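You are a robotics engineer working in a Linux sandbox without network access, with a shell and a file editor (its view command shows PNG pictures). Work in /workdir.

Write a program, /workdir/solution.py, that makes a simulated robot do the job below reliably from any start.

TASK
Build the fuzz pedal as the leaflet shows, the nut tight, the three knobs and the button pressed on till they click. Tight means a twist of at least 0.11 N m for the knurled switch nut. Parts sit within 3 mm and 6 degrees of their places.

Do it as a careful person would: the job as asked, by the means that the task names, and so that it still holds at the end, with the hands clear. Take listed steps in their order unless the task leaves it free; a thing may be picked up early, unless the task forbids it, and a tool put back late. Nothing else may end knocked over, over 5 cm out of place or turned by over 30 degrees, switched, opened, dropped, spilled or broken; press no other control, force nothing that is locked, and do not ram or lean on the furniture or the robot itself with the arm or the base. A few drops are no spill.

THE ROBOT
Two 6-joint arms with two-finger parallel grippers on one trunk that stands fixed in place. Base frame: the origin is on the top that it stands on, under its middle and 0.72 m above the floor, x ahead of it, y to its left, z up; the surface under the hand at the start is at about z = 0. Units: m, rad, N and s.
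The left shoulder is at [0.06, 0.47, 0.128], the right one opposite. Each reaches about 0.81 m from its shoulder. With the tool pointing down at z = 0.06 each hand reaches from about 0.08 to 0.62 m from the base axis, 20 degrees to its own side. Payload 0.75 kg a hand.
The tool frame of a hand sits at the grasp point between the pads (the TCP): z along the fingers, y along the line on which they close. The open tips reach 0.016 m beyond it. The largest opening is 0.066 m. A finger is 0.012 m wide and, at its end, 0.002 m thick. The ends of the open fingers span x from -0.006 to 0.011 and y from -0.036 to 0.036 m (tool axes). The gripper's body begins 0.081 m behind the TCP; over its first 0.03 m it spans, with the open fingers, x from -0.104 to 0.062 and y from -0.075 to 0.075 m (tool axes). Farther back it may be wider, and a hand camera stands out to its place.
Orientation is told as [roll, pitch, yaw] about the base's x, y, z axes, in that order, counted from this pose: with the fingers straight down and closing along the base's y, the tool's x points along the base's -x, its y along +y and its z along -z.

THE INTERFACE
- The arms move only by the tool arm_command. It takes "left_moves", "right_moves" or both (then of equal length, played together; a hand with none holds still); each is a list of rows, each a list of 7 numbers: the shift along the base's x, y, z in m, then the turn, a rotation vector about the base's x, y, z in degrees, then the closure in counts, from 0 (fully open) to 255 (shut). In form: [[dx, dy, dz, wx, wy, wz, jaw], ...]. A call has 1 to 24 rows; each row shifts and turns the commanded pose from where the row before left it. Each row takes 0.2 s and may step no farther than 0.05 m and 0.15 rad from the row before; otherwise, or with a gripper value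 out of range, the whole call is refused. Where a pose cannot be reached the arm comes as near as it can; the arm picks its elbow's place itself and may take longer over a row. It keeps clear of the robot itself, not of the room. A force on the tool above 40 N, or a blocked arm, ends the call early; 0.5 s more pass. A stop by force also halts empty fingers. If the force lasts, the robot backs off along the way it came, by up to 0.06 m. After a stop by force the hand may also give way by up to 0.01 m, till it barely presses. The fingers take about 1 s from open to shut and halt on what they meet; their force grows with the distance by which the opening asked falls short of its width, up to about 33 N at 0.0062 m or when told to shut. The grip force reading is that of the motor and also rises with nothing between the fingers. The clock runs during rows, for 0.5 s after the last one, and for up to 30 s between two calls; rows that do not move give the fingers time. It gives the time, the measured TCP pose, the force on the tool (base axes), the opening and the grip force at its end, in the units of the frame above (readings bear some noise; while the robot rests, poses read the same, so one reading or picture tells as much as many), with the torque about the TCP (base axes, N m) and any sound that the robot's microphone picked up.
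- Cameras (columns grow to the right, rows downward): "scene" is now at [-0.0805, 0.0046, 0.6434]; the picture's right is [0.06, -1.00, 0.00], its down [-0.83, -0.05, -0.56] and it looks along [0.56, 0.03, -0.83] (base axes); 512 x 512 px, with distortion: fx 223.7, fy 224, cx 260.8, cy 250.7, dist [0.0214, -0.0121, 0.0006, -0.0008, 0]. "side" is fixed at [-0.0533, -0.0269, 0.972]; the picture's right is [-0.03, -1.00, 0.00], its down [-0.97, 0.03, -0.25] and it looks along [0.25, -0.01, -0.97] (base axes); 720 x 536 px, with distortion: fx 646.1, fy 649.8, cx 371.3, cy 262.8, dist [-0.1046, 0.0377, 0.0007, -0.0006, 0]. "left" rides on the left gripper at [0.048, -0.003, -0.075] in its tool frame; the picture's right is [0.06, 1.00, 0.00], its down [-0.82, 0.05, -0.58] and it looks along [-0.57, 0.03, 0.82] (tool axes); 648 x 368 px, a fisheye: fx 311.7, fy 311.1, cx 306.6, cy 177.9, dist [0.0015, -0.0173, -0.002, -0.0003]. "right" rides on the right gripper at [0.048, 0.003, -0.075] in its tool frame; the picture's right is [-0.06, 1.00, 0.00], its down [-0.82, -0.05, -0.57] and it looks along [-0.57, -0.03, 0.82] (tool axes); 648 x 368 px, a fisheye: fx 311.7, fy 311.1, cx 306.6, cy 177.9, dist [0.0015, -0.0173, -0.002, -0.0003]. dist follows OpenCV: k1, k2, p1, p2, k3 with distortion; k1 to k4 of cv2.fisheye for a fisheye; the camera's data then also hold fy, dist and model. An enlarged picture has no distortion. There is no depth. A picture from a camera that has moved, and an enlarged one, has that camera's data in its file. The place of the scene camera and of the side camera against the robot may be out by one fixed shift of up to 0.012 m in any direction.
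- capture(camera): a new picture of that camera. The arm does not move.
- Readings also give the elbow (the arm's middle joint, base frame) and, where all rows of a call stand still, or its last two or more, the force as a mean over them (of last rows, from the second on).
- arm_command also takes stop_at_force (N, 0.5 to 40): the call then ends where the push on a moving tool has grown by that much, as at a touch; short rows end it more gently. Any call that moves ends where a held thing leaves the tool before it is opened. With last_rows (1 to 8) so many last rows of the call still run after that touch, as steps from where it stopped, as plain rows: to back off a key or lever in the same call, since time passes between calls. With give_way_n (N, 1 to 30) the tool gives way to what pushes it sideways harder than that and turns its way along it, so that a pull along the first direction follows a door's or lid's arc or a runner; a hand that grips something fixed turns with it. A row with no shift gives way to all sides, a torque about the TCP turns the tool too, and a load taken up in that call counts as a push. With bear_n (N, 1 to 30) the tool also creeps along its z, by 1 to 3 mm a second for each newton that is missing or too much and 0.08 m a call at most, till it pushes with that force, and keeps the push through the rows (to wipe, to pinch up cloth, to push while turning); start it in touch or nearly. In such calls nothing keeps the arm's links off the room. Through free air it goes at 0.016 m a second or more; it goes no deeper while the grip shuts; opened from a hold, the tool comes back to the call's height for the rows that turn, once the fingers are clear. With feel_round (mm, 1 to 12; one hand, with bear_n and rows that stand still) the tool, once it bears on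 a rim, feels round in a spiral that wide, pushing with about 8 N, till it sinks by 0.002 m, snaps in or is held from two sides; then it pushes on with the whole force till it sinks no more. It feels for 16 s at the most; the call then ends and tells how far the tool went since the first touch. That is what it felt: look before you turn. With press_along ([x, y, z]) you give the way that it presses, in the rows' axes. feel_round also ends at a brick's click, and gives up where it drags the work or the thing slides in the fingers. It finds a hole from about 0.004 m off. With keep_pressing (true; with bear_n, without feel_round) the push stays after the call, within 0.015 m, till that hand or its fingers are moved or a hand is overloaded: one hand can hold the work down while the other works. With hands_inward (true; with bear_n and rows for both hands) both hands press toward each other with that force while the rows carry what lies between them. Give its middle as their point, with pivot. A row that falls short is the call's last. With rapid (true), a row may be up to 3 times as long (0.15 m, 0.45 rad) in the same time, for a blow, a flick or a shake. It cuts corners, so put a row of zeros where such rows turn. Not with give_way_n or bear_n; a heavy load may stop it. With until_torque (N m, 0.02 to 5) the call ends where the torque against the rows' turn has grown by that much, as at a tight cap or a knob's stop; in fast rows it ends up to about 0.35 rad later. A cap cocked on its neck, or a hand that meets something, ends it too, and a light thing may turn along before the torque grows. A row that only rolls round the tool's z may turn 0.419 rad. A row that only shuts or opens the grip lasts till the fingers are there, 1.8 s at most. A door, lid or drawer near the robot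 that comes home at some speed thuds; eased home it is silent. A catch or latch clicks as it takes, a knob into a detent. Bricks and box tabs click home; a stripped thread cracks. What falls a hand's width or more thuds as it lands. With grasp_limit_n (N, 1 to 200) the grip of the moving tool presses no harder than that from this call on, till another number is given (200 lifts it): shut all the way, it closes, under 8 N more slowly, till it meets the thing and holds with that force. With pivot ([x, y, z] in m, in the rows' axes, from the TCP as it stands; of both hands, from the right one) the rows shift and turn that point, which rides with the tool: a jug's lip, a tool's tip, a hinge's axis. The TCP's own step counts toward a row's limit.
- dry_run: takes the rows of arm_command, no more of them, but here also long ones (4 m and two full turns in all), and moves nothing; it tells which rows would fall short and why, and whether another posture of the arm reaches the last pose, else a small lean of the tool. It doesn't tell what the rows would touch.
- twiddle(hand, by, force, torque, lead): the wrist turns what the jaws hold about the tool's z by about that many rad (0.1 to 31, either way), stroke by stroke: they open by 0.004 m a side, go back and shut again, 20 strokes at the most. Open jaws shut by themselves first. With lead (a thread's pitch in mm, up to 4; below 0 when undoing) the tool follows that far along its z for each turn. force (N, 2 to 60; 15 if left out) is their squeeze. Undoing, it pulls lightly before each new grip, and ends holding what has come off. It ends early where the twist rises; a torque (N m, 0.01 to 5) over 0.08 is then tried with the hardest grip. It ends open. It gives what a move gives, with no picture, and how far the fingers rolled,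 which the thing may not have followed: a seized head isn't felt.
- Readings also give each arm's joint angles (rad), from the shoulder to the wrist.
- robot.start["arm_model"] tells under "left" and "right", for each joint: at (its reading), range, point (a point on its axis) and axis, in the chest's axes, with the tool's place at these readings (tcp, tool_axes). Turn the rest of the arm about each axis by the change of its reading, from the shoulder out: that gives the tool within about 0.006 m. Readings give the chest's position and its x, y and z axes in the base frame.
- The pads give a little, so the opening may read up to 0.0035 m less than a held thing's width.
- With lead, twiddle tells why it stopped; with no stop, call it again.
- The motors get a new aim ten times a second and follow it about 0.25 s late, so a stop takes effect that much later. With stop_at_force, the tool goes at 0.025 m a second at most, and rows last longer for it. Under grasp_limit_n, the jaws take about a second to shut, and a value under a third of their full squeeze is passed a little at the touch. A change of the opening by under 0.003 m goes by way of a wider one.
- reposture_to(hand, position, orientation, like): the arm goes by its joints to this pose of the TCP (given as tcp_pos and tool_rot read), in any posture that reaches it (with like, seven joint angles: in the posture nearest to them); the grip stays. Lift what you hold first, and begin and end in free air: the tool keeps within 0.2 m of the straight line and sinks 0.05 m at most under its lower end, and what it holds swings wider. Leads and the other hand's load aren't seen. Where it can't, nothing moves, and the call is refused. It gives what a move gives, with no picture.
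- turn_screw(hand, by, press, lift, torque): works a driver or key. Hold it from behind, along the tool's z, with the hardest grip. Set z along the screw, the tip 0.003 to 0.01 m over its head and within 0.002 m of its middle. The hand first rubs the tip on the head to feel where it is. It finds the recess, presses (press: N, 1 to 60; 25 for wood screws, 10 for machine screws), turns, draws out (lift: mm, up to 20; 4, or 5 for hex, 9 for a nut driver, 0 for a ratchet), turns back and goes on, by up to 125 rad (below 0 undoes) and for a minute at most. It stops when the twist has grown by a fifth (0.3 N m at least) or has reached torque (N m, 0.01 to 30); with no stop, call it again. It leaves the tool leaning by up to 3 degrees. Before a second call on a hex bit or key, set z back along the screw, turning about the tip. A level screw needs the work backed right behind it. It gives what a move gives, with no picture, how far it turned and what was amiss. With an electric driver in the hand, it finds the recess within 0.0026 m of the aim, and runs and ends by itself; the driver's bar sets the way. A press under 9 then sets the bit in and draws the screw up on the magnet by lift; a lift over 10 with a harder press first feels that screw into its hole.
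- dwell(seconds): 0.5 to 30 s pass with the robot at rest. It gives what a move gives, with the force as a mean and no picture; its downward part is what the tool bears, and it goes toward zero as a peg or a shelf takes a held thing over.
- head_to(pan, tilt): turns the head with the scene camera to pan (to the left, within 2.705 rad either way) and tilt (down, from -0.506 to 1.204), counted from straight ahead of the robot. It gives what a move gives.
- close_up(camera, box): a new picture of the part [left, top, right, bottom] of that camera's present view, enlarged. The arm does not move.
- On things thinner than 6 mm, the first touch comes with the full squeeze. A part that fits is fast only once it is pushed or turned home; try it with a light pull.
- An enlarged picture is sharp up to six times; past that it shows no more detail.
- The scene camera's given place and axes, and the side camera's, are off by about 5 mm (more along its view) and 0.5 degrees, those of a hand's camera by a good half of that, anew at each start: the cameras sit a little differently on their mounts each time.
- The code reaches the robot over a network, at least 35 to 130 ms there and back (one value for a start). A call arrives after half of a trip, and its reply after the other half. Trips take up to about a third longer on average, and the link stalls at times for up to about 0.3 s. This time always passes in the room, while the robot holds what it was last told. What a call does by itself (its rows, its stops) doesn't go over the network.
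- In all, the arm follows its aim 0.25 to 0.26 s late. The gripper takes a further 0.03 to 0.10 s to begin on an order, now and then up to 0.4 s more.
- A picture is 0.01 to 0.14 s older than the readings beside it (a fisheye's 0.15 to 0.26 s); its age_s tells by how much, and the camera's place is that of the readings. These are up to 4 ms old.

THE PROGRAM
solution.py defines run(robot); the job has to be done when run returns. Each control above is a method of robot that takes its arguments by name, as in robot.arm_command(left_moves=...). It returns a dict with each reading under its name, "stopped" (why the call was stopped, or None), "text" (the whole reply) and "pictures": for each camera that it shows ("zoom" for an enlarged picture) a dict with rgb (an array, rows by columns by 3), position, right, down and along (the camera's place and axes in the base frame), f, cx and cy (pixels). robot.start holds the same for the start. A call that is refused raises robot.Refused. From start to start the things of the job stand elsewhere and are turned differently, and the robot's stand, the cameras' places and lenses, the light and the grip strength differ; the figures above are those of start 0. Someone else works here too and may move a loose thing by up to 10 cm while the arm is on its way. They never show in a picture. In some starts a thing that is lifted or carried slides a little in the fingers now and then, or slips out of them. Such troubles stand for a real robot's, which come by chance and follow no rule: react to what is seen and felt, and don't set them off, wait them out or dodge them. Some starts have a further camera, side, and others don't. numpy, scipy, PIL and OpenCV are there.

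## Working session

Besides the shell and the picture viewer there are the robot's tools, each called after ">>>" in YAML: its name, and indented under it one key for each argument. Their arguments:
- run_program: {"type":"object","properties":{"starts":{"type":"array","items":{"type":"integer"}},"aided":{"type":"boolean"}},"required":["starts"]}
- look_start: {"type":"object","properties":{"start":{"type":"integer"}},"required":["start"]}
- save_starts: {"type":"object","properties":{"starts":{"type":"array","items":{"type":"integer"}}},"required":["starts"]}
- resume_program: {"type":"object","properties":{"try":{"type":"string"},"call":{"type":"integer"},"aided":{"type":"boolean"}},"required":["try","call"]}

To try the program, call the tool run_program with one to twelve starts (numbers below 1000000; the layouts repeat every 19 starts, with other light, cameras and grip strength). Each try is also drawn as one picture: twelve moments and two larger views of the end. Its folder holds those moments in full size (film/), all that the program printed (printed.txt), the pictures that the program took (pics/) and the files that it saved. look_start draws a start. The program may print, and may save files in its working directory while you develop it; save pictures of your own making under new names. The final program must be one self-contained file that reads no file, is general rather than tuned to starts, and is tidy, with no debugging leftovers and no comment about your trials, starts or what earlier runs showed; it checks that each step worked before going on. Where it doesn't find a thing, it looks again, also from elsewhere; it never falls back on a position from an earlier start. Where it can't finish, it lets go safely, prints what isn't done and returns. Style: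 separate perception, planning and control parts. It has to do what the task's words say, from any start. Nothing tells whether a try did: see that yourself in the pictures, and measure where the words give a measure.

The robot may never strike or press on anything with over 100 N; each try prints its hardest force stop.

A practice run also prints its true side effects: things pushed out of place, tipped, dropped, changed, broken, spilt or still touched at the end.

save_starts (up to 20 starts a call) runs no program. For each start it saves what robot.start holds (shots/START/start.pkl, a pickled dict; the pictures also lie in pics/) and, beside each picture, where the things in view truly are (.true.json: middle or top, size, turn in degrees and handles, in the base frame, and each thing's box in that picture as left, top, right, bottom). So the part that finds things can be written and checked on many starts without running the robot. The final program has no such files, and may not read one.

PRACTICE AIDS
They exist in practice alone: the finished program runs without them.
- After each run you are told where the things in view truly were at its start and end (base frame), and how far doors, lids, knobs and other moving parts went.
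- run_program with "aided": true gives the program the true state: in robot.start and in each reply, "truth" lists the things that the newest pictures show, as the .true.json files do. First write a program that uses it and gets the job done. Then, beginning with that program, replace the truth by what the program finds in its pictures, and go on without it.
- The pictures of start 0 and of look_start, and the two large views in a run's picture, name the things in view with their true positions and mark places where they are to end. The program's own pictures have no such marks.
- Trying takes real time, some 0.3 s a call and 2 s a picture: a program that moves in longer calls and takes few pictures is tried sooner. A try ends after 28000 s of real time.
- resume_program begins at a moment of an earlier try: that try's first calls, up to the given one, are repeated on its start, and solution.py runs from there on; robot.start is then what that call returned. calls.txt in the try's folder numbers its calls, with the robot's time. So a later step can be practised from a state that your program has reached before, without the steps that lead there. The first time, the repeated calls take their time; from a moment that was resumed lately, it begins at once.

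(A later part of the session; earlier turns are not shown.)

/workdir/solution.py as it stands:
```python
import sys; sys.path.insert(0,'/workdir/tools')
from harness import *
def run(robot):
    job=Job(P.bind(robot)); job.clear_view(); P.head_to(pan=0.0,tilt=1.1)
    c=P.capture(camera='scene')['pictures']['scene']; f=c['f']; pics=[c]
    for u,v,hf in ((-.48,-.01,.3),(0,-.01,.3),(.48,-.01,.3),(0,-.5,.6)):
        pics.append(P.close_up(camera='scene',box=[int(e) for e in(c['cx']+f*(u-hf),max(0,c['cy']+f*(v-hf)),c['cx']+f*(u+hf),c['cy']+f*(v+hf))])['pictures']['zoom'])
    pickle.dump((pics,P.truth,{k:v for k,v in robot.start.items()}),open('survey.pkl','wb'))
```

View /workdir/v/a.jpg

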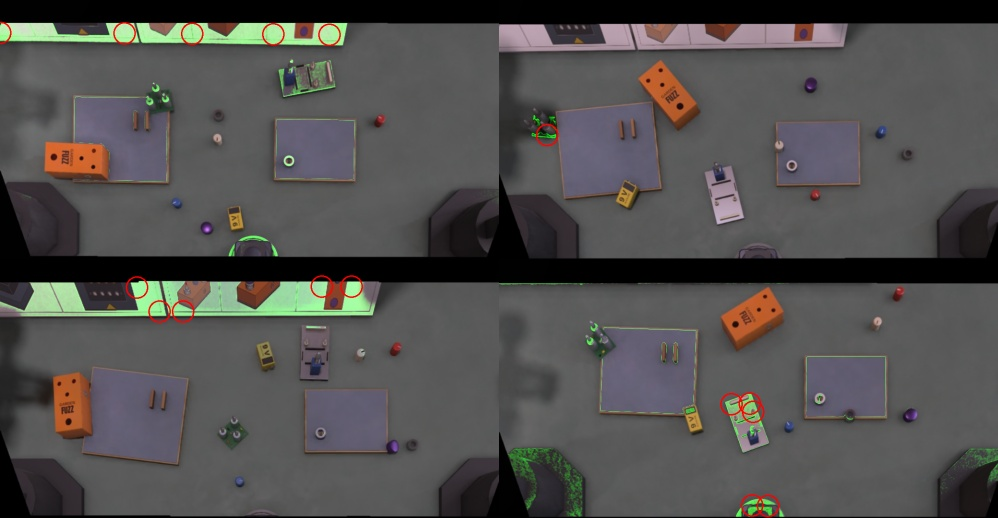

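```bash
cd /workdir && wc -l src/*.py tools/*.py && cat build.sh && cat src/00_head.py src/10_geometry.py src/20_shape.py
```

```text
    24 src/00_head.py
    84 src/10_geometry.py
   124 src/20_shape.py
   164 src/25_parts.py
   219 src/30_fit.py
   101 src/35_belief.py
   220 src/40_survey.py
    97 src/45_eyes.py
    87 src/50_kinematics.py
    84 src/55_room.py
    77 src/60_grasps.py
   144 src/70_arm.py
   126 src/80_steps.py
    19 tools/an1.py
    30 tools/an2.py
    19 tools/an3.py
    17 tools/an4.py
    29 tools/calib0.py
    42 tools/calib1.py
    73 tools/dev.py
     7 tools/ed.py
    43 tools/fing.py
    77 tools/harness.py
    14 tools/mont.py
    36 tools/pshapes.py
     8 tools/sdata.py
    14 tools/t_col.py
    21 tools/t_col2.py
    13 tools/t_dbg.py
    14 tools/t_fing.py
    23 tools/t_first.py
    21 tools/t_survey.py
    19 tools/viz.py
  2090 total
#!/bin/bash
cd /workdir; cat src/*.py > lib.py; python3 -c "import lib" && if [ "$1" = s ]; then cp lib.py solution.py; fi
"""Assemble the fuzz pedal: battery, circuit board, shell, washer, nut, three knobs, button.

The file has four parts: geometry helpers, perception (part models, edge fitting, the search of
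the table, the estimate of where everything truly is), planning (kinematics, clearance, choice
of grasps) and control (arm servo, picking, fitting, the job itself).
Poses are 4x4 matrices; lengths are in metres unless a name or docstring says millimetres.
"""
import copy
import functools
import itertools
from dataclasses import dataclass, field

import cv2
import numpy as np
from scipy.linalg import block_diag
from scipy.spatial import ConvexHull
from scipy.spatial.transform import Rotation

MM = 1e-3
DEG = np.pi / 180
EX, EY, EZ = np.eye(3)
HANDS = ("left", "right")


# ======================================================================================
# Geometry
# ======================================================================================

def rot(vector):
    return cv2.Rodrigues(np.asarray(vector, float))[0]


def rotvec(matrix):
    return cv2.Rodrigues(np.array(matrix, float))[0][:, 0]


def pose(position=(0, 0, 0), rotation=np.eye(3)):
    out = np.eye(4)
    out[:3, :3], out[:3, 3] = rotation, position
    return out


def inverse(frame):
    return pose(-frame[:3, :3].T @ frame[:3, 3], frame[:3, :3].T)


def apply(frame, points):
    return np.asarray(points, float) @ frame[:3, :3].T + frame[:3, 3]


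def nudged(frame, step):
    """The frame shifted by step[:3] and turned by step[3:], both in its own axes."""
    return frame @ pose(step[:3], rot(step[3:]))


def offset(frame, other):
    """The step that `nudged` needs to bring `frame` to `other`."""
    between = inverse(frame) @ other
    return np.r_[between[:3, 3], rotvec(between[:3, :3])]


def shifted(frame, shift):
    """The frame moved along the outer axes."""
    return pose(frame[:3, 3] + shift, frame[:3, :3])


def spun(frame, turns):
    """The frame turned about its own z by each of these angles (degrees)."""
    return [frame @ pose(rotation=rot(turn * DEG * EZ)) for turn in turns]


def blend(first, second, share):
    turn = rotvec(second[:3, :3] @ first[:3, :3].T)
    return pose(first[:3, 3] + share * (second[:3, 3] - first[:3, 3]), rot(share * turn) @ first[:3, :3])


def skew(v):
    return np.array([[0, -v[2], v[1]], [v[2], 0, -v[0]], [-v[1], v[0], 0]])


def unit(vector):
    vector = np.asarray(vector, float)
    return vector / np.maximum(np.linalg.norm(vector, axis=-1, keepdims=True), 1e-12)


def wrap(angle):
    return (angle + np.pi) % (2 * np.pi) - np.pi


def yaw_of(frame):
    return np.arctan2(frame[1, 0] - frame[0, 1], frame[0, 0] + frame[1, 1])


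def tilt_of(frame):
    return np.arccos(np.clip(frame[2, 2], -1, 1))


def spread(shift, turn):
    """Covariance of a step with these standard deviations (a number or three for each)."""
    return np.diag(np.r_[np.broadcast_to(shift, 3), np.broadcast_to(turn, 3)] ** 2)


def carried_over(between):
    """Matrix that turns a small step of a frame into the step of `frame @ between`."""
    back = between[:3, :3].T
    return np.block([[back, -back @ skew(between[:3, 3])], [np.zeros((3, 3)), back]])


# ======================================================================================
# Perception: models of the parts
# ======================================================================================

class Shape:
    """Edges and solids of a part, given in millimetres in the part's own frame.

    An edge between two faces counts fully where it is an outline, and by its `crease` factor
    where both faces are in sight, since faces of one colour may differ little.
    """

    def __init__(self, spacing):
        self.spacing = spacing
        self.samples = np.zeros((0, 14))    # point, tangent, two face normals, weight, crease factor
        self.hulls, self.cones, self.outlined, self.extent = [], [], [], []

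    def _add(self, points, tangents, faces, weight, crease):
        if weight > 0:
            vectors = [np.broadcast_to(v, points.shape) for v in (points * MM, tangents, *faces)]
            self.samples = np.vstack([self.samples, np.c_[np.hstack(vectors), np.tile((weight, crease), (len(points), 1))]])

    def _shares(self, length):
        count = max(2, int(round(length / self.spacing)))
        return (np.arange(count) + 0.5) / count

    def line(self, start, end, faces=(EZ, -EZ), weight=1.0, crease=1.0):
        start, way = np.array(start, float), np.subtract(end, start)
        self._add(start + self._shares(np.linalg.norm(way))[:, None] * way, unit(way), faces, weight, crease)

    def rectangle(self, x, y, z, weight=1.0, crease=1.0, face=None):
        """A printed rectangle or, with `face`, the rim of a box's top or bottom."""
        corners = [(x[0], y[0], z), (x[1], y[0], z), (x[1], y[1], z), (x[0], y[1], z)]
        for k, side in enumerate((-EX, -EY, EX, EY)):
            self.line(corners[k], corners[k - 1], (EZ, EZ) if face is None else (face, side), weight, crease)

    def ring(self, x, y, z, radius, weight=1.0, crease=1.0, face=None, slope=0.0):
        """A printed ring or a hole or, with `face`, the rim of a round solid."""
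        angles = 2 * np.pi * self._shares(max(2 * np.pi * radius, 12 * self.spacing))
        out = np.c_[np.cos(angles), np.sin(angles), 0 * angles]
        faces = (EZ, EZ) if face is None else (face, out - slope * EZ)
        self._add((x, y, z) + radius * out, np.cross(EZ, out), faces, weight, crease)

    def hull(self, corners):
        """A convex solid that hides things but adds no edges."""
        corners = np.array(corners, float) * MM
        self.hulls.append(np.unique(ConvexHull(corners).equations.round(7), axis=0))
        self.extent += list(corners)

    def box(self, x, y, z, top=1.0, side=1.0, foot=1.0, crease=0.4):
        self.hull(list(itertools.product(x, y, z)))
        self.rectangle(x, y, z[1], top, crease, EZ)
        self.rectangle(x, y, z[0], foot, crease, -EZ)
        for i, j in itertools.product((0, 1), repeat=2):
            self.line((x[i], y[j], z[0]), (x[i], y[j], z[1]), ((2 * i - 1) * EX, (2 * j - 1) * EY), side, crease)

    def cone(self, x, y, z, radius, top=1.0, side=1.0, foot=1.0, crease=0.4):
        """An upright cylinder or, with two radii, the stump of a cone."""
        radius = np.broadcast_to(radius, 2)
        solid = np.array([x, y, z[0], z[1], radius[0], radius[1]]) * MM
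        slope = (radius[1] - radius[0]) / (z[1] - z[0])
        self.cones.append(solid)
        self.extent += [np.array([x + sign * max(radius), y + sign * max(radius), h]) * MM for sign, h in zip((-1, 1), z)]
        self.ring(x, y, z[0], radius[0], foot, crease, -EZ, slope)
        self.ring(x, y, z[1], radius[1], top, crease, EZ, slope)
        if side > 0:
            self.outlined.append((solid, self._shares(z[1] - z[0]), side))

    def edges(self, eye):
        """Points, tangents and weights of all edges, with the round solids' outlines for this eye."""
        sight = eye - self.samples[:, :3]
        facing = sum((sight * self.samples[:, k:k + 3]).sum(1) > 0 for k in (6, 9))
        weights = [self.samples[:, 12] * np.where(facing == 2, self.samples[:, 13], facing)]
        points, tangents = [self.samples[:, :3]], [self.samples[:, 3:6]]
        for (x, y, z0, z1, r0, r1), shares, weight in self.outlined:
            slope, away = (r1 - r0) / (z1 - z0), np.hypot(eye[0] - x, eye[1] - y)
            cosine = (r0 + slope * (eye[2] - z0)) / max(away, 1e-9)
            if abs(cosine) < 0.95:
                for sign in (-1, 1):
                    angle = np.arctan2(eye[1] - y, eye[0] - x) + sign * np.arccos(cosine)
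                    out = np.array([np.cos(angle), np.sin(angle), 0])
                    way = (r1 - r0) * out + (z1 - z0) * EZ
                    points.append(np.array([x, y, z0]) + r0 * out + shares[:, None] * way)
                    tangents.append(np.tile(unit(way), (len(shares), 1)))
                    weights.append(np.full(len(shares), weight))
        return np.vstack(points), np.vstack(tangents), np.concatenate(weights)

    def hides(self, points, eye, margin):
        """Which points the solids, grown by the margin, hide from the eye."""
        rays = eye - points
        rays = np.where(np.abs(rays) < 1e-9, 1e-9, rays)
        hidden = np.zeros(len(points), bool)
        for planes in self.hulls:
            rate = rays @ planes[:, :3].T
            crossing = (margin - planes[:, 3] - points @ planes[:, :3].T) / np.where(rate == 0, 1e-12, rate)
            hidden |= np.where(rate < 0, crossing, 0).max(1) < np.where(rate >= 0, crossing, 1).min(1).clip(max=1)
        flat = (rays[:, :2] ** 2).sum(1)
        for x, y, z0, z1, r0, r1 in self.cones:
            near, far = (z0 - margin - points[:, 2]) / rays[:, 2], (z1 + margin - points[:, 2]) / rays[:, 2]
            enter, leave = np.maximum(np.minimum(near, far), 0), np.minimum(np.maximum(near, far), 1)
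            start = points[:, :2] - (x, y)
            closest = np.clip(-(start * rays[:, :2]).sum(1) / flat, enter, leave)
            for at in (closest, enter, leave):
                radius = r0 + (r1 - r0) * (points[:, 2] + at * rays[:, 2] - z0) / (z1 - z0) + margin
                hidden |= (enter < leave) & (np.linalg.norm(start + at[:, None] * rays[:, :2], axis=1) < radius)
        return hidden

    def distance(self, points):
        """How far each point lies outside the solids; near a corner the figure is a little low."""
        gaps = [(points @ planes[:, :3].T + planes[:, 3]).max(1) for planes in self.hulls]
        for x, y, z0, z1, r0, r1 in self.cones:
            aside = np.hypot(points[:, 0] - x, points[:, 1] - y) - max(r0, r1)
            gaps.append(np.maximum(aside, np.maximum(z0 - points[:, 2], points[:, 2] - z1)))
        return np.min(gaps, 0)

    def bounds(self):
        return np.min(self.extent, 0), np.max(self.extent, 0)

    def corners(self):
        return np.array(list(itertools.product(*zip(*self.bounds()))))

    def middle(self):
        return np.mean(self.bounds(), 0)
```

```bash
cd /workdir && cat src/25_parts.py src/30_fit.py
```

```text
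# Part frames have their origin in the middle of the underside, with z up. The base's switch is at
# its -y end; the battery's terminals face its +x; a knob's pointer lies along its +y.
SWITCH = (0, -39)
SHAFTS = {"red": (-16, 40), "cream": (16, 40), "blue": (0, 16)}


def base_shape():
    shape = Shape(2.0)
    shape.box((-28.6, 28.6), (-55.6, 55.6), (0, 3.9), side=0, foot=0.4)
    for y in (-25, 5):
        shape.box((-19.9, 19.9), (y - 0.72, y + 0.72), (3.9, 7.7), crease=0)
    for sign in (-1, 1):
        shape.box((sign * 25.7 - 0.72, sign * 25.7 + 0.72), (-17.9, -2.1), (3.9, 7.7), crease=0)
        shape.cone(sign * 19, 14, (3.9, 9.9), 3.9)
        shape.cone(sign * 19, 14, (9.9, 16), 2, top=0, foot=0)
        shape.cone(sign * 19, 14, (16, 20), (2, 0.7), top=0, foot=0)
    shape.box((-19.9, 19.9), (44.3, 49.2), (3.9, 9.9), top=0.6, side=0.6, foot=0.6)
    shape.box((-8.8, 8.8), (SWITCH[1] - 8.8, SWITCH[1] + 8.8), (3.9, 30), crease=0.2)
    return switch_shape(shape)


def switch_shape(shape):
    """Adds the switch's threaded bush and its plunger."""
    shape.cone(*SWITCH, (30, 43.5), 5.8, top=0.5, foot=0)
    shape.cone(*SWITCH, (43.5, 55.2), 4, foot=0, crease=0)
    shape.cone(*SWITCH, (55.2, 58), (4, 1.5), top=0, side=0.5, foot=0)
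    return shape


def battery_shape():
    shape = Shape(1.3)
    shape.box((-22.8, 22.8), (-12.62, 12.62), (0.35, 16.6), crease=0.1)
    shape.rectangle((9.4, 21.3), (-11.2, 11.2), 17.3)
    return shape


def board_shape():
    shape = Shape(1.3)
    shape.box((-24.4, 24.4), (-21.9, 21.9), (0.1, 1.5), side=0, crease=0.1)
    for sign in (-1, 1):
        shape.ring(sign * 19, -16, 1.5, 2.58)
    for x, y in SHAFTS.values():
        shape.cone(x, y - 30, (1.5, 20.05), 7.8, crease=0.2)
        shape.cone(x, y - 30, (20.05, 31.7), 3, top=0.7, foot=0.5, crease=0)
        shape.cone(x, y - 30, (31.7, 33.8), (3, 1.05), top=0.5, side=0.5, foot=0, crease=0)
    return shape


def shell_shape():
    shape = Shape(2.0)
    shape.box((-29, 29), (-56, 56), (0, 29), crease=0.6)
    shape.ring(*SWITCH, 29, 6.53)
    for x, y in SHAFTS.values():
        shape.ring(x, y, 29, 3.97)
    return shape


def ring_shape(outer, inner, height):
    shape = Shape(0.8)
    shape.cone(0, 0, (0, height), outer, crease=0.7)
    shape.ring(0, 0, height, inner)
    return shape


def button_shape():
    shape = Shape(0.8)
    shape.cone(0, 0, (0, 10.8), 12)
    shape.ring(0, 0, 8, 12, weight=0.2, face=-EZ)
    return shape


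def knob_shape(pointer=True):
    shape = Shape(0.8)
    shape.cone(0, 0, (0, 14.4), 8.45, crease=0.2)
    shape.cone(0, 0, (14.4, 16), (8.45, 7), foot=0, crease=0.2)
    shape.ring(0, 0, 10.1, 8.45, weight=0.2, face=-EZ)
    if pointer:
        shape.rectangle((-0.82, 0.82), (0, 7), 16.2, weight=2)
    return shape


FULL_OPENING = 66.0                     # mm
PADS = np.array([2.4, 0, 11]) * MM      # the middle of the pads in the tool frame


@functools.lru_cache(maxsize=64)
def finger_shape(opening):
    """Both fingers in the tool frame, at an opening in millimetres, as the hand's camera sees them."""
    shape = Shape(1.0)
    for sign in (-1, 1):
        inner, outer = sign * opening / 2, sign * (opening / 2 + 1.46)
        shape.line((7.45, inner, 16), (-2.65, inner, 16), weight=3)
        shape.line((7.45, inner, 16), (7.45, outer, 16), weight=3)
        shape.line((-2.65, inner, 16), (-13.15, inner + sign * 2.91, -14))
        shape.line((7.45, outer, 16), (14.4, outer + sign * 10.44, -14))
        shape.hull([(2.4 + x * half, y, z) for x in (-1, 1) for half, y, z in (
            (4.8, inner + sign * 0.3, 15.7), (4.8, outer - sign * 0.3, 15.7),
            (25, inner + sign * 6.2, -44), (17, outer + sign * 20, -44))])
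    return shape


def tray_shape(length, width):
    shape = Shape(4.0)
    shape.box((-length / 2, length / 2), (-width / 2, width / 2), (0, 8), side=0, foot=0.5)
    return shape


def solid(x, y, z):
    shape = Shape(10.0)
    shape.hull(list(itertools.product(x, y, z)))
    return shape


def pillar(*steps):
    """Upright cylinders on one axis, each given as (radius, foot, top)."""
    shape = Shape(3.0)
    for radius, foot, top in steps:
        shape.cone(0, 0, (foot, top), radius)
    return shape


def leaflet_shape():
    """The row of leaflets; the origin lies on their front foot line, and they lean back along x."""
    shape = Shape(10.0)
    shape.hull([(x, y, z) for y in (-900, 900) for x, z in ((0, 0), (200, 0), (200, 270), (95, 270))])
    return shape


@dataclass
class Grip:
    centre: tuple               # where the middle of the pads goes (mm)
    width: float                # of the part between the pads (mm)
    turns: tuple = tuple(range(0, 360, 15))     # of the closing line from the part's y (degrees)


@dataclass
class Part:
    label: str
    shape: Shape
    grips: list
    seat: tuple = (0, 0, 0)     # its place on the base (mm)
    entry: float = 0.0          # how far above its seat it first meets what guides it (mm)
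    round: bool = False         # whether every turn about its axis looks and fits the same
    drop: float = 0.0           # how far above its seat it is let go (mm)


def knob_part(colour):
    return Part(colour + " knob", knob_shape(), [Grip((0, 0, 9.5), 17)], (*SHAFTS[colour], 34), 10)


PARTS = {
    "base": Part("base", base_shape(), [Grip((*SWITCH, 21), 17.6, (0, 90, 180, 270))]),
    "battery": Part("battery", battery_shape(), [Grip((1, 0, 12), 48, (90, 270))], (-1, -10, 4), 4),
    "board": Part("circuit board", board_shape(), [Grip((0, 10, 13), 47.6, (90, 270))], (0, 30, 10), 10),
    "shell": Part("shell", shell_shape(), [Grip((0, 0, 19), 58, (90, 270))], (0, 0, 4), 27),
    "washer": Part("washer", ring_shape(10.45, 6.5, 2.5), [Grip((0, 0, 2), 21)], (*SWITCH, 33), 25, True, 6),
    "nut": Part("nut", ring_shape(10.5, 6.4, 8), [Grip((0, 0, 6.5), 21)], (*SWITCH, 35.5), 22.5, True, 8),
    "red": knob_part("red"),
    "cream": knob_part("cream"),
    "blue": knob_part("blue"),
    "button": Part("button", button_shape(), [Grip((0, 0, 7), 24)], (*SWITCH, 50), 8, True),
}


# ======================================================================================
# Perception: fitting a model's edges to a picture
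# ======================================================================================

class View:
    """An enlarged (pinhole) picture with its brightness and colour gradients at several scales."""

    CHANNELS = np.array([[0.33, 0.45, 0.22], [0.9, -0.9, 0.0], [0.35, 0.35, -0.7]], np.float32)

    def __init__(self, picture):
        self.rgb = picture["rgb"]
        self.f, self.centre = float(picture["f"]), np.array([picture["cx"], picture["cy"]], float)
        self.size = np.array(self.rgb.shape[1::-1])
        self.frame = camera_frame(picture)
        self._levels = {}

    def project(self, points):
        return self.centre + self.f * points[:, :2] / np.maximum(points[:, 2:], 1e-4)

    def ray(self, pixels):
        pixels = np.atleast_2d(pixels)
        return np.c_[(pixels - self.centre) / self.f, np.ones(len(pixels))]

    def level(self, level):
        """Gradients along x and y and the local brightness of the picture halved `level` times."""
        if level not in self._levels:
            image = cv2.transform(self.rgb.astype(np.float32), self.CHANNELS)
            for _ in range(level):
                image = cv2.pyrDown(image)
            image = cv2.GaussianBlur(image, (0, 0), 0.7)
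            slopes = [cv2.Sobel(image, cv2.CV_32F, dx, 1 - dx, scale=0.125) for dx in (1, 0)]
            self._levels[level] = (*slopes, cv2.GaussianBlur(image[..., 0], (0, 0), 2.0) + 12)
        return self._levels[level]

    def oriented(self, level):
        """Edge strength for each of eight directions of the edge's normal, slightly widened."""
        if ("oriented", level) not in self._levels:
            gx, gy, light = self.level(level)
            xx, yy, xy = (gx * gx).sum(2), (gy * gy).sum(2), (gx * gy).sum(2)
            maps = []
            for angle in np.arange(8) * np.pi / 8:
                cos, sin = np.float32(np.cos(angle)), np.float32(np.sin(angle))
                across = cos * cos * xx + 2 * cos * sin * xy + sin * sin * yy
                power = np.maximum(across - 3 * (xx + yy - across), 0) / light ** 2
                strength = power / (power + np.float32(0.045 ** 2))
                maps.append(cv2.GaussianBlur(strength, (0, 0), 0.8) - 0.6 * cv2.blur(strength, (9, 9)))
            self._levels["oriented", level] = maps
        return self._levels["oriented", level]


def camera_frame(picture):
    left, _, right = np.linalg.svd(np.array([picture["right"], picture["down"], picture["along"]], float).T)
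    return pose(picture["position"], left @ right)


def visible_edges(view, shape, seen, blockers):
    """Pixels, normals, weights and pose derivatives of the edges in sight.

    `seen` is the part's pose in the camera frame; `blockers` lists (shape, pose in the camera
    frame, margin) of whatever may stand in front of it.
    """
    eye = inverse(seen)[:3, 3]
    points, tangents, weights = shape.edges(eye)
    in_camera = apply(seen, points)
    pixels = view.project(in_camera)
    keep = (weights > 0) & (in_camera[:, 2] > 0.02) & np.all((pixels > 4) & (pixels < view.size - 5), 1)
    keep[keep] = ~shape.hides(points[keep], eye, -0.12 * MM)
    for other, frame, margin in blockers:
        back = inverse(frame)
        keep[keep] = ~other.hides(apply(back, in_camera[keep]), back[:3, 3], margin)
    points, in_camera, pixels = points[keep], in_camera[keep], pixels[keep]
    along = (view.project(in_camera + 1e-4 * tangents[keep] @ seen[:3, :3].T) - pixels) * in_camera[:, 2:] / view.f / 1e-4
    normals = unit(np.c_[-along[:, 1], along[:, 0]])
    depth = in_camera[:, 2:]
    by_shift = view.f / depth * np.c_[normals, -(normals * in_camera[:, :2]).sum(1) / depth[:, 0]] @ seen[:3, :3]
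    weights = weights[keep] * np.clip(np.linalg.norm(along, axis=1), 0, 1)
    return pixels, normals, weights, np.c_[by_shift, np.cross(points, by_shift)]


def edge_peaks(view, level, pixels, normals, reach):
    """Offsets (in full-size pixels) and strengths of the edges found along each normal."""
    scale = 2 ** level
    steps = np.arange(-reach - 1, reach + 2, dtype=np.float32)
    tangents = np.c_[normals[:, 1], -normals[:, 0]]
    grid = (pixels[:, None, None] / scale + steps[None, :, None, None] * normals[:, None, None]
            + np.array([-2.0, 0, 2.0])[None, None, :, None] * tangents[:, None, None])
    grid = grid.reshape(len(pixels), -1, 2).astype(np.float32)
    gx, gy, light = (cv2.remap(image, grid, None, cv2.INTER_LINEAR, borderMode=cv2.BORDER_REPLICATE)
                     .reshape(len(pixels), len(steps), 3, -1).mean(2) for image in view.level(level))
    nx, ny = normals[:, 0, None, None], normals[:, 1, None, None]
    across, along = ((gx * nx + gy * ny) ** 2).sum(2), ((gx * ny - gy * nx) ** 2).sum(2)
    size = np.sqrt(across)
    before, here, after = size[:, :-2], size[:, 1:-1], size[:, 2:]
    around = np.minimum(np.roll(size, 3, 1), np.roll(size, -3, 1))[:, 1:-1]
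    power = np.maximum((here - 0.7 * np.minimum(around, here)) ** 2 - 4 * along[:, 1:-1], 0)
    strength = ((here >= before) & (here > after)) * np.sqrt(power) / light[:, 1:-1, 0]
    offsets = steps[1:-1] + np.clip(0.5 * (before - after) / np.minimum(before - 2 * here + after, -1e-6), -0.5, 0.5)
    return offsets * scale, strength


@dataclass
class Fit:
    seen: np.ndarray            # the part's pose in the camera frame
    information: np.ndarray     # what the picture alone says about a step of that pose
    score: float                # share of the expected edges that were found
    support: float              # weight of the edges found


def match_edges(offsets, strength, predicted, width):
    """Where each sample's edge most likely lies, how sure that is, and how well it is met."""
    near = np.exp(-0.5 * ((offsets - predicted[:, None]) / width) ** 2)
    power = strength ** 2
    votes = near * power / (power + 0.08 ** 2)
    total = votes.sum(1) + 1e-9
    return (votes * offsets).sum(1) / total, total / (total + 0.1), (near * power / (power + 0.03 ** 2)).max(1)


def refine(view, shape, seen, prior, covariance, blockers=(), levels=(2, 1, 0, 0)):
    """Pull the pose onto the picture's edges, from coarse to fine, held near the prior pose."""
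    stiffness = np.linalg.inv(covariance)
    fit = Fit(seen, np.zeros((6, 6)), 0.0, 0.0)
    for level in levels:
        pixels, normals, weights, slopes = visible_edges(view, shape, fit.seen, blockers)
        if len(pixels) < 12:
            return Fit(fit.seen, np.zeros((6, 6)), 0.0, 0.0)
        offsets, strength = edge_peaks(view, level, pixels, normals, 7)
        error, step = offset(prior, fit.seen), np.zeros(6)
        noise = np.hypot(0.5 * 2 ** level, 0.06 * MM * view.f / np.linalg.norm(fit.seen[:3, 3]))
        worth = weights * min(1.0, 40 / weights.sum()) / noise ** 2
        for width in np.array([2.6, 2.6, 1.9, 1.9, 1.4, 1.4, 1.1, 1.1]) * 2 ** level:
            target, sure, _ = match_edges(offsets, strength, slopes @ step, width)
            information = slopes.T @ (slopes * (sure * worth)[:, None])
            step = np.linalg.solve(information + stiffness, slopes.T @ (sure * worth * target) - stiffness @ error)
        found = match_edges(offsets, strength, slopes @ step, 1.3 * 2 ** level)[2] @ weights
        fit = Fit(nudged(fit.seen, step), information, found / weights.sum(), found)
    return fit


def slide(view, shape, seen, radius, level, blockers=()):
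    """The best shift of the model across the picture within `radius` pixels: (score, shifted pose)."""
    pixels, normals, weights, _ = visible_edges(view, shape, seen, blockers)
    if len(pixels) < 12:
        return -1.0, seen
    every = max(1, len(pixels) // 140)
    pixels, normals, weights = pixels[::every], normals[::every], weights[::every]
    scale = 2 ** level
    reach = int(np.ceil(radius / scale))
    maps = view.oriented(level)
    height, width = maps[0].shape
    bins = np.round(np.arctan2(normals[:, 1], normals[:, 0]) / (np.pi / 8)).astype(int) % 8
    total = np.zeros((2 * reach + 1, 2 * reach + 1), np.float32)
    for (u, v), direction, weight in zip(np.round(pixels / scale).astype(int) - reach, bins, weights.astype(np.float32)):
        u0, v0, u1, v1 = max(u, 0), max(v, 0), min(u + 2 * reach + 1, width), min(v + 2 * reach + 1, height)
        total[v0 - v:v1 - v, u0 - u:u1 - u] += weight * maps[direction][v0:v1, u0:u1]
    row, column = np.unravel_index(np.argmax(total), total.shape)
    middle = pixels.mean(0)
    old, new = unit(view.ray([middle, middle + scale * np.array([column - reach, row - reach])]))
    return total[row, column] / (weights.sum() + 3), pose(rotation=rot(np.cross(old, new))) @ seen


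def guesses(view, shape, prior, covariance, blockers, level):
    """Poses round the prior that differ in the model's size and turn, spaced to suit the level."""
    _, normals, weights, slopes = visible_edges(view, shape, prior, blockers)
    if len(weights) < 12:
        return [prior]
    root = np.linalg.cholesky(covariance)
    scale = np.sqrt(weights / weights.sum())[:, None]
    moves = scale * slopes @ root
    moves -= scale * normals @ np.linalg.lstsq(scale * normals, moves, rcond=None)[0]
    _, sizes, ways = np.linalg.svd(moves, full_matrices=False)
    spacing = 1.5 * 2 ** level
    while np.prod(2 * (counts := np.floor(2.5 * sizes / spacing + 0.3).astype(int)) + 1) > 80:
        spacing *= 1.15
    steps = [np.array(index) * spacing / np.maximum(sizes, 1e-6)
             for index in itertools.product(*(range(-n, n + 1) for n in counts))]
    return [nudged(prior, root @ ways.T @ step) for step in steps if step @ step < 12]


def locate(view, shape, priors, covariance, blockers=(), keep=3):
    """Search the picture round each prior pose and return the fit that explains it best."""
    middle = shape.middle()
    per_metre = view.f / max(np.linalg.norm(apply(priors[0], middle)), 0.03)
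    to_middle = carried_over(pose(middle))[:3]
    across = priors[0][:3, :3] @ to_middle
    across -= np.outer(unit(apply(priors[0], middle)), unit(apply(priors[0], middle)) @ across)
    radius = 3 * np.sqrt(np.linalg.eigvalsh(across @ covariance @ across.T)[-1]) * per_metre + 8
    size = np.ptp(shape.corners(), axis=0).max() * per_metre
    level = int(np.clip(np.log2(size / 45), 0, 2))
    tried = [(*slide(view, shape, guess, radius, level, blockers), prior)
             for prior in priors for guess in guesses(view, shape, prior, covariance, blockers, level)]
    tried.sort(key=lambda entry: -entry[0])
    levels = (*range(level, 0, -1), 0, 0)
    stiffness = np.linalg.inv(covariance)
    fits = []
    for _, start, prior in tried[:keep]:
        fit = refine(view, shape, start, prior, covariance, blockers, (level, *levels))
        error = offset(prior, fit.seen)
        fits.append((fit.support / (fit.support / max(fit.score, 1e-6) + 8) - 0.002 * error @ stiffness @ error, fit))
    return max(fits, key=lambda entry: entry[0])[1]


def colours_at(view, seen, points):
    """The picture's colours at points of a part's frame, given as an array of rows by columns by 3."""
    pixels = view.project(apply(seen, points.reshape(-1, 3))).reshape(*points.shape[:2], 2).astype(np.float32)
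    return cv2.remap(view.rgb.astype(np.float32), pixels, None, cv2.INTER_LINEAR, borderMode=cv2.BORDER_REPLICATE)


def pointer_turn(view, seen):
    """By how much a knob's pointer is turned from the y of the fitted pose, and how clearly it shows."""
    turns, radii = np.arange(180) * 2 * DEG, np.linspace(2.5, 6, 8) * MM
    points = np.dstack([-np.outer(radii, np.sin(turns)), np.outer(radii, np.cos(turns)), np.full((8, 180), 16.1 * MM)])
    light = np.log(colours_at(view, seen, points) + 10)
    beside = np.roll(light, 15, 1), np.roll(light, -15, 1)
    stripe = np.median(np.minimum(*(np.linalg.norm(light - side, axis=2) for side in beside)), 0)
    stripe = np.convolve(np.tile(stripe, 3), np.ones(7) / 7, "same")[180:360]
    near = np.abs(wrap(turns - turns[np.argmax(stripe)])) < 25 * DEG
    return np.angle((stripe[near] ** 2 * np.exp(1j * turns[near])).sum()), stripe.max() - stripe[~near].max()
```

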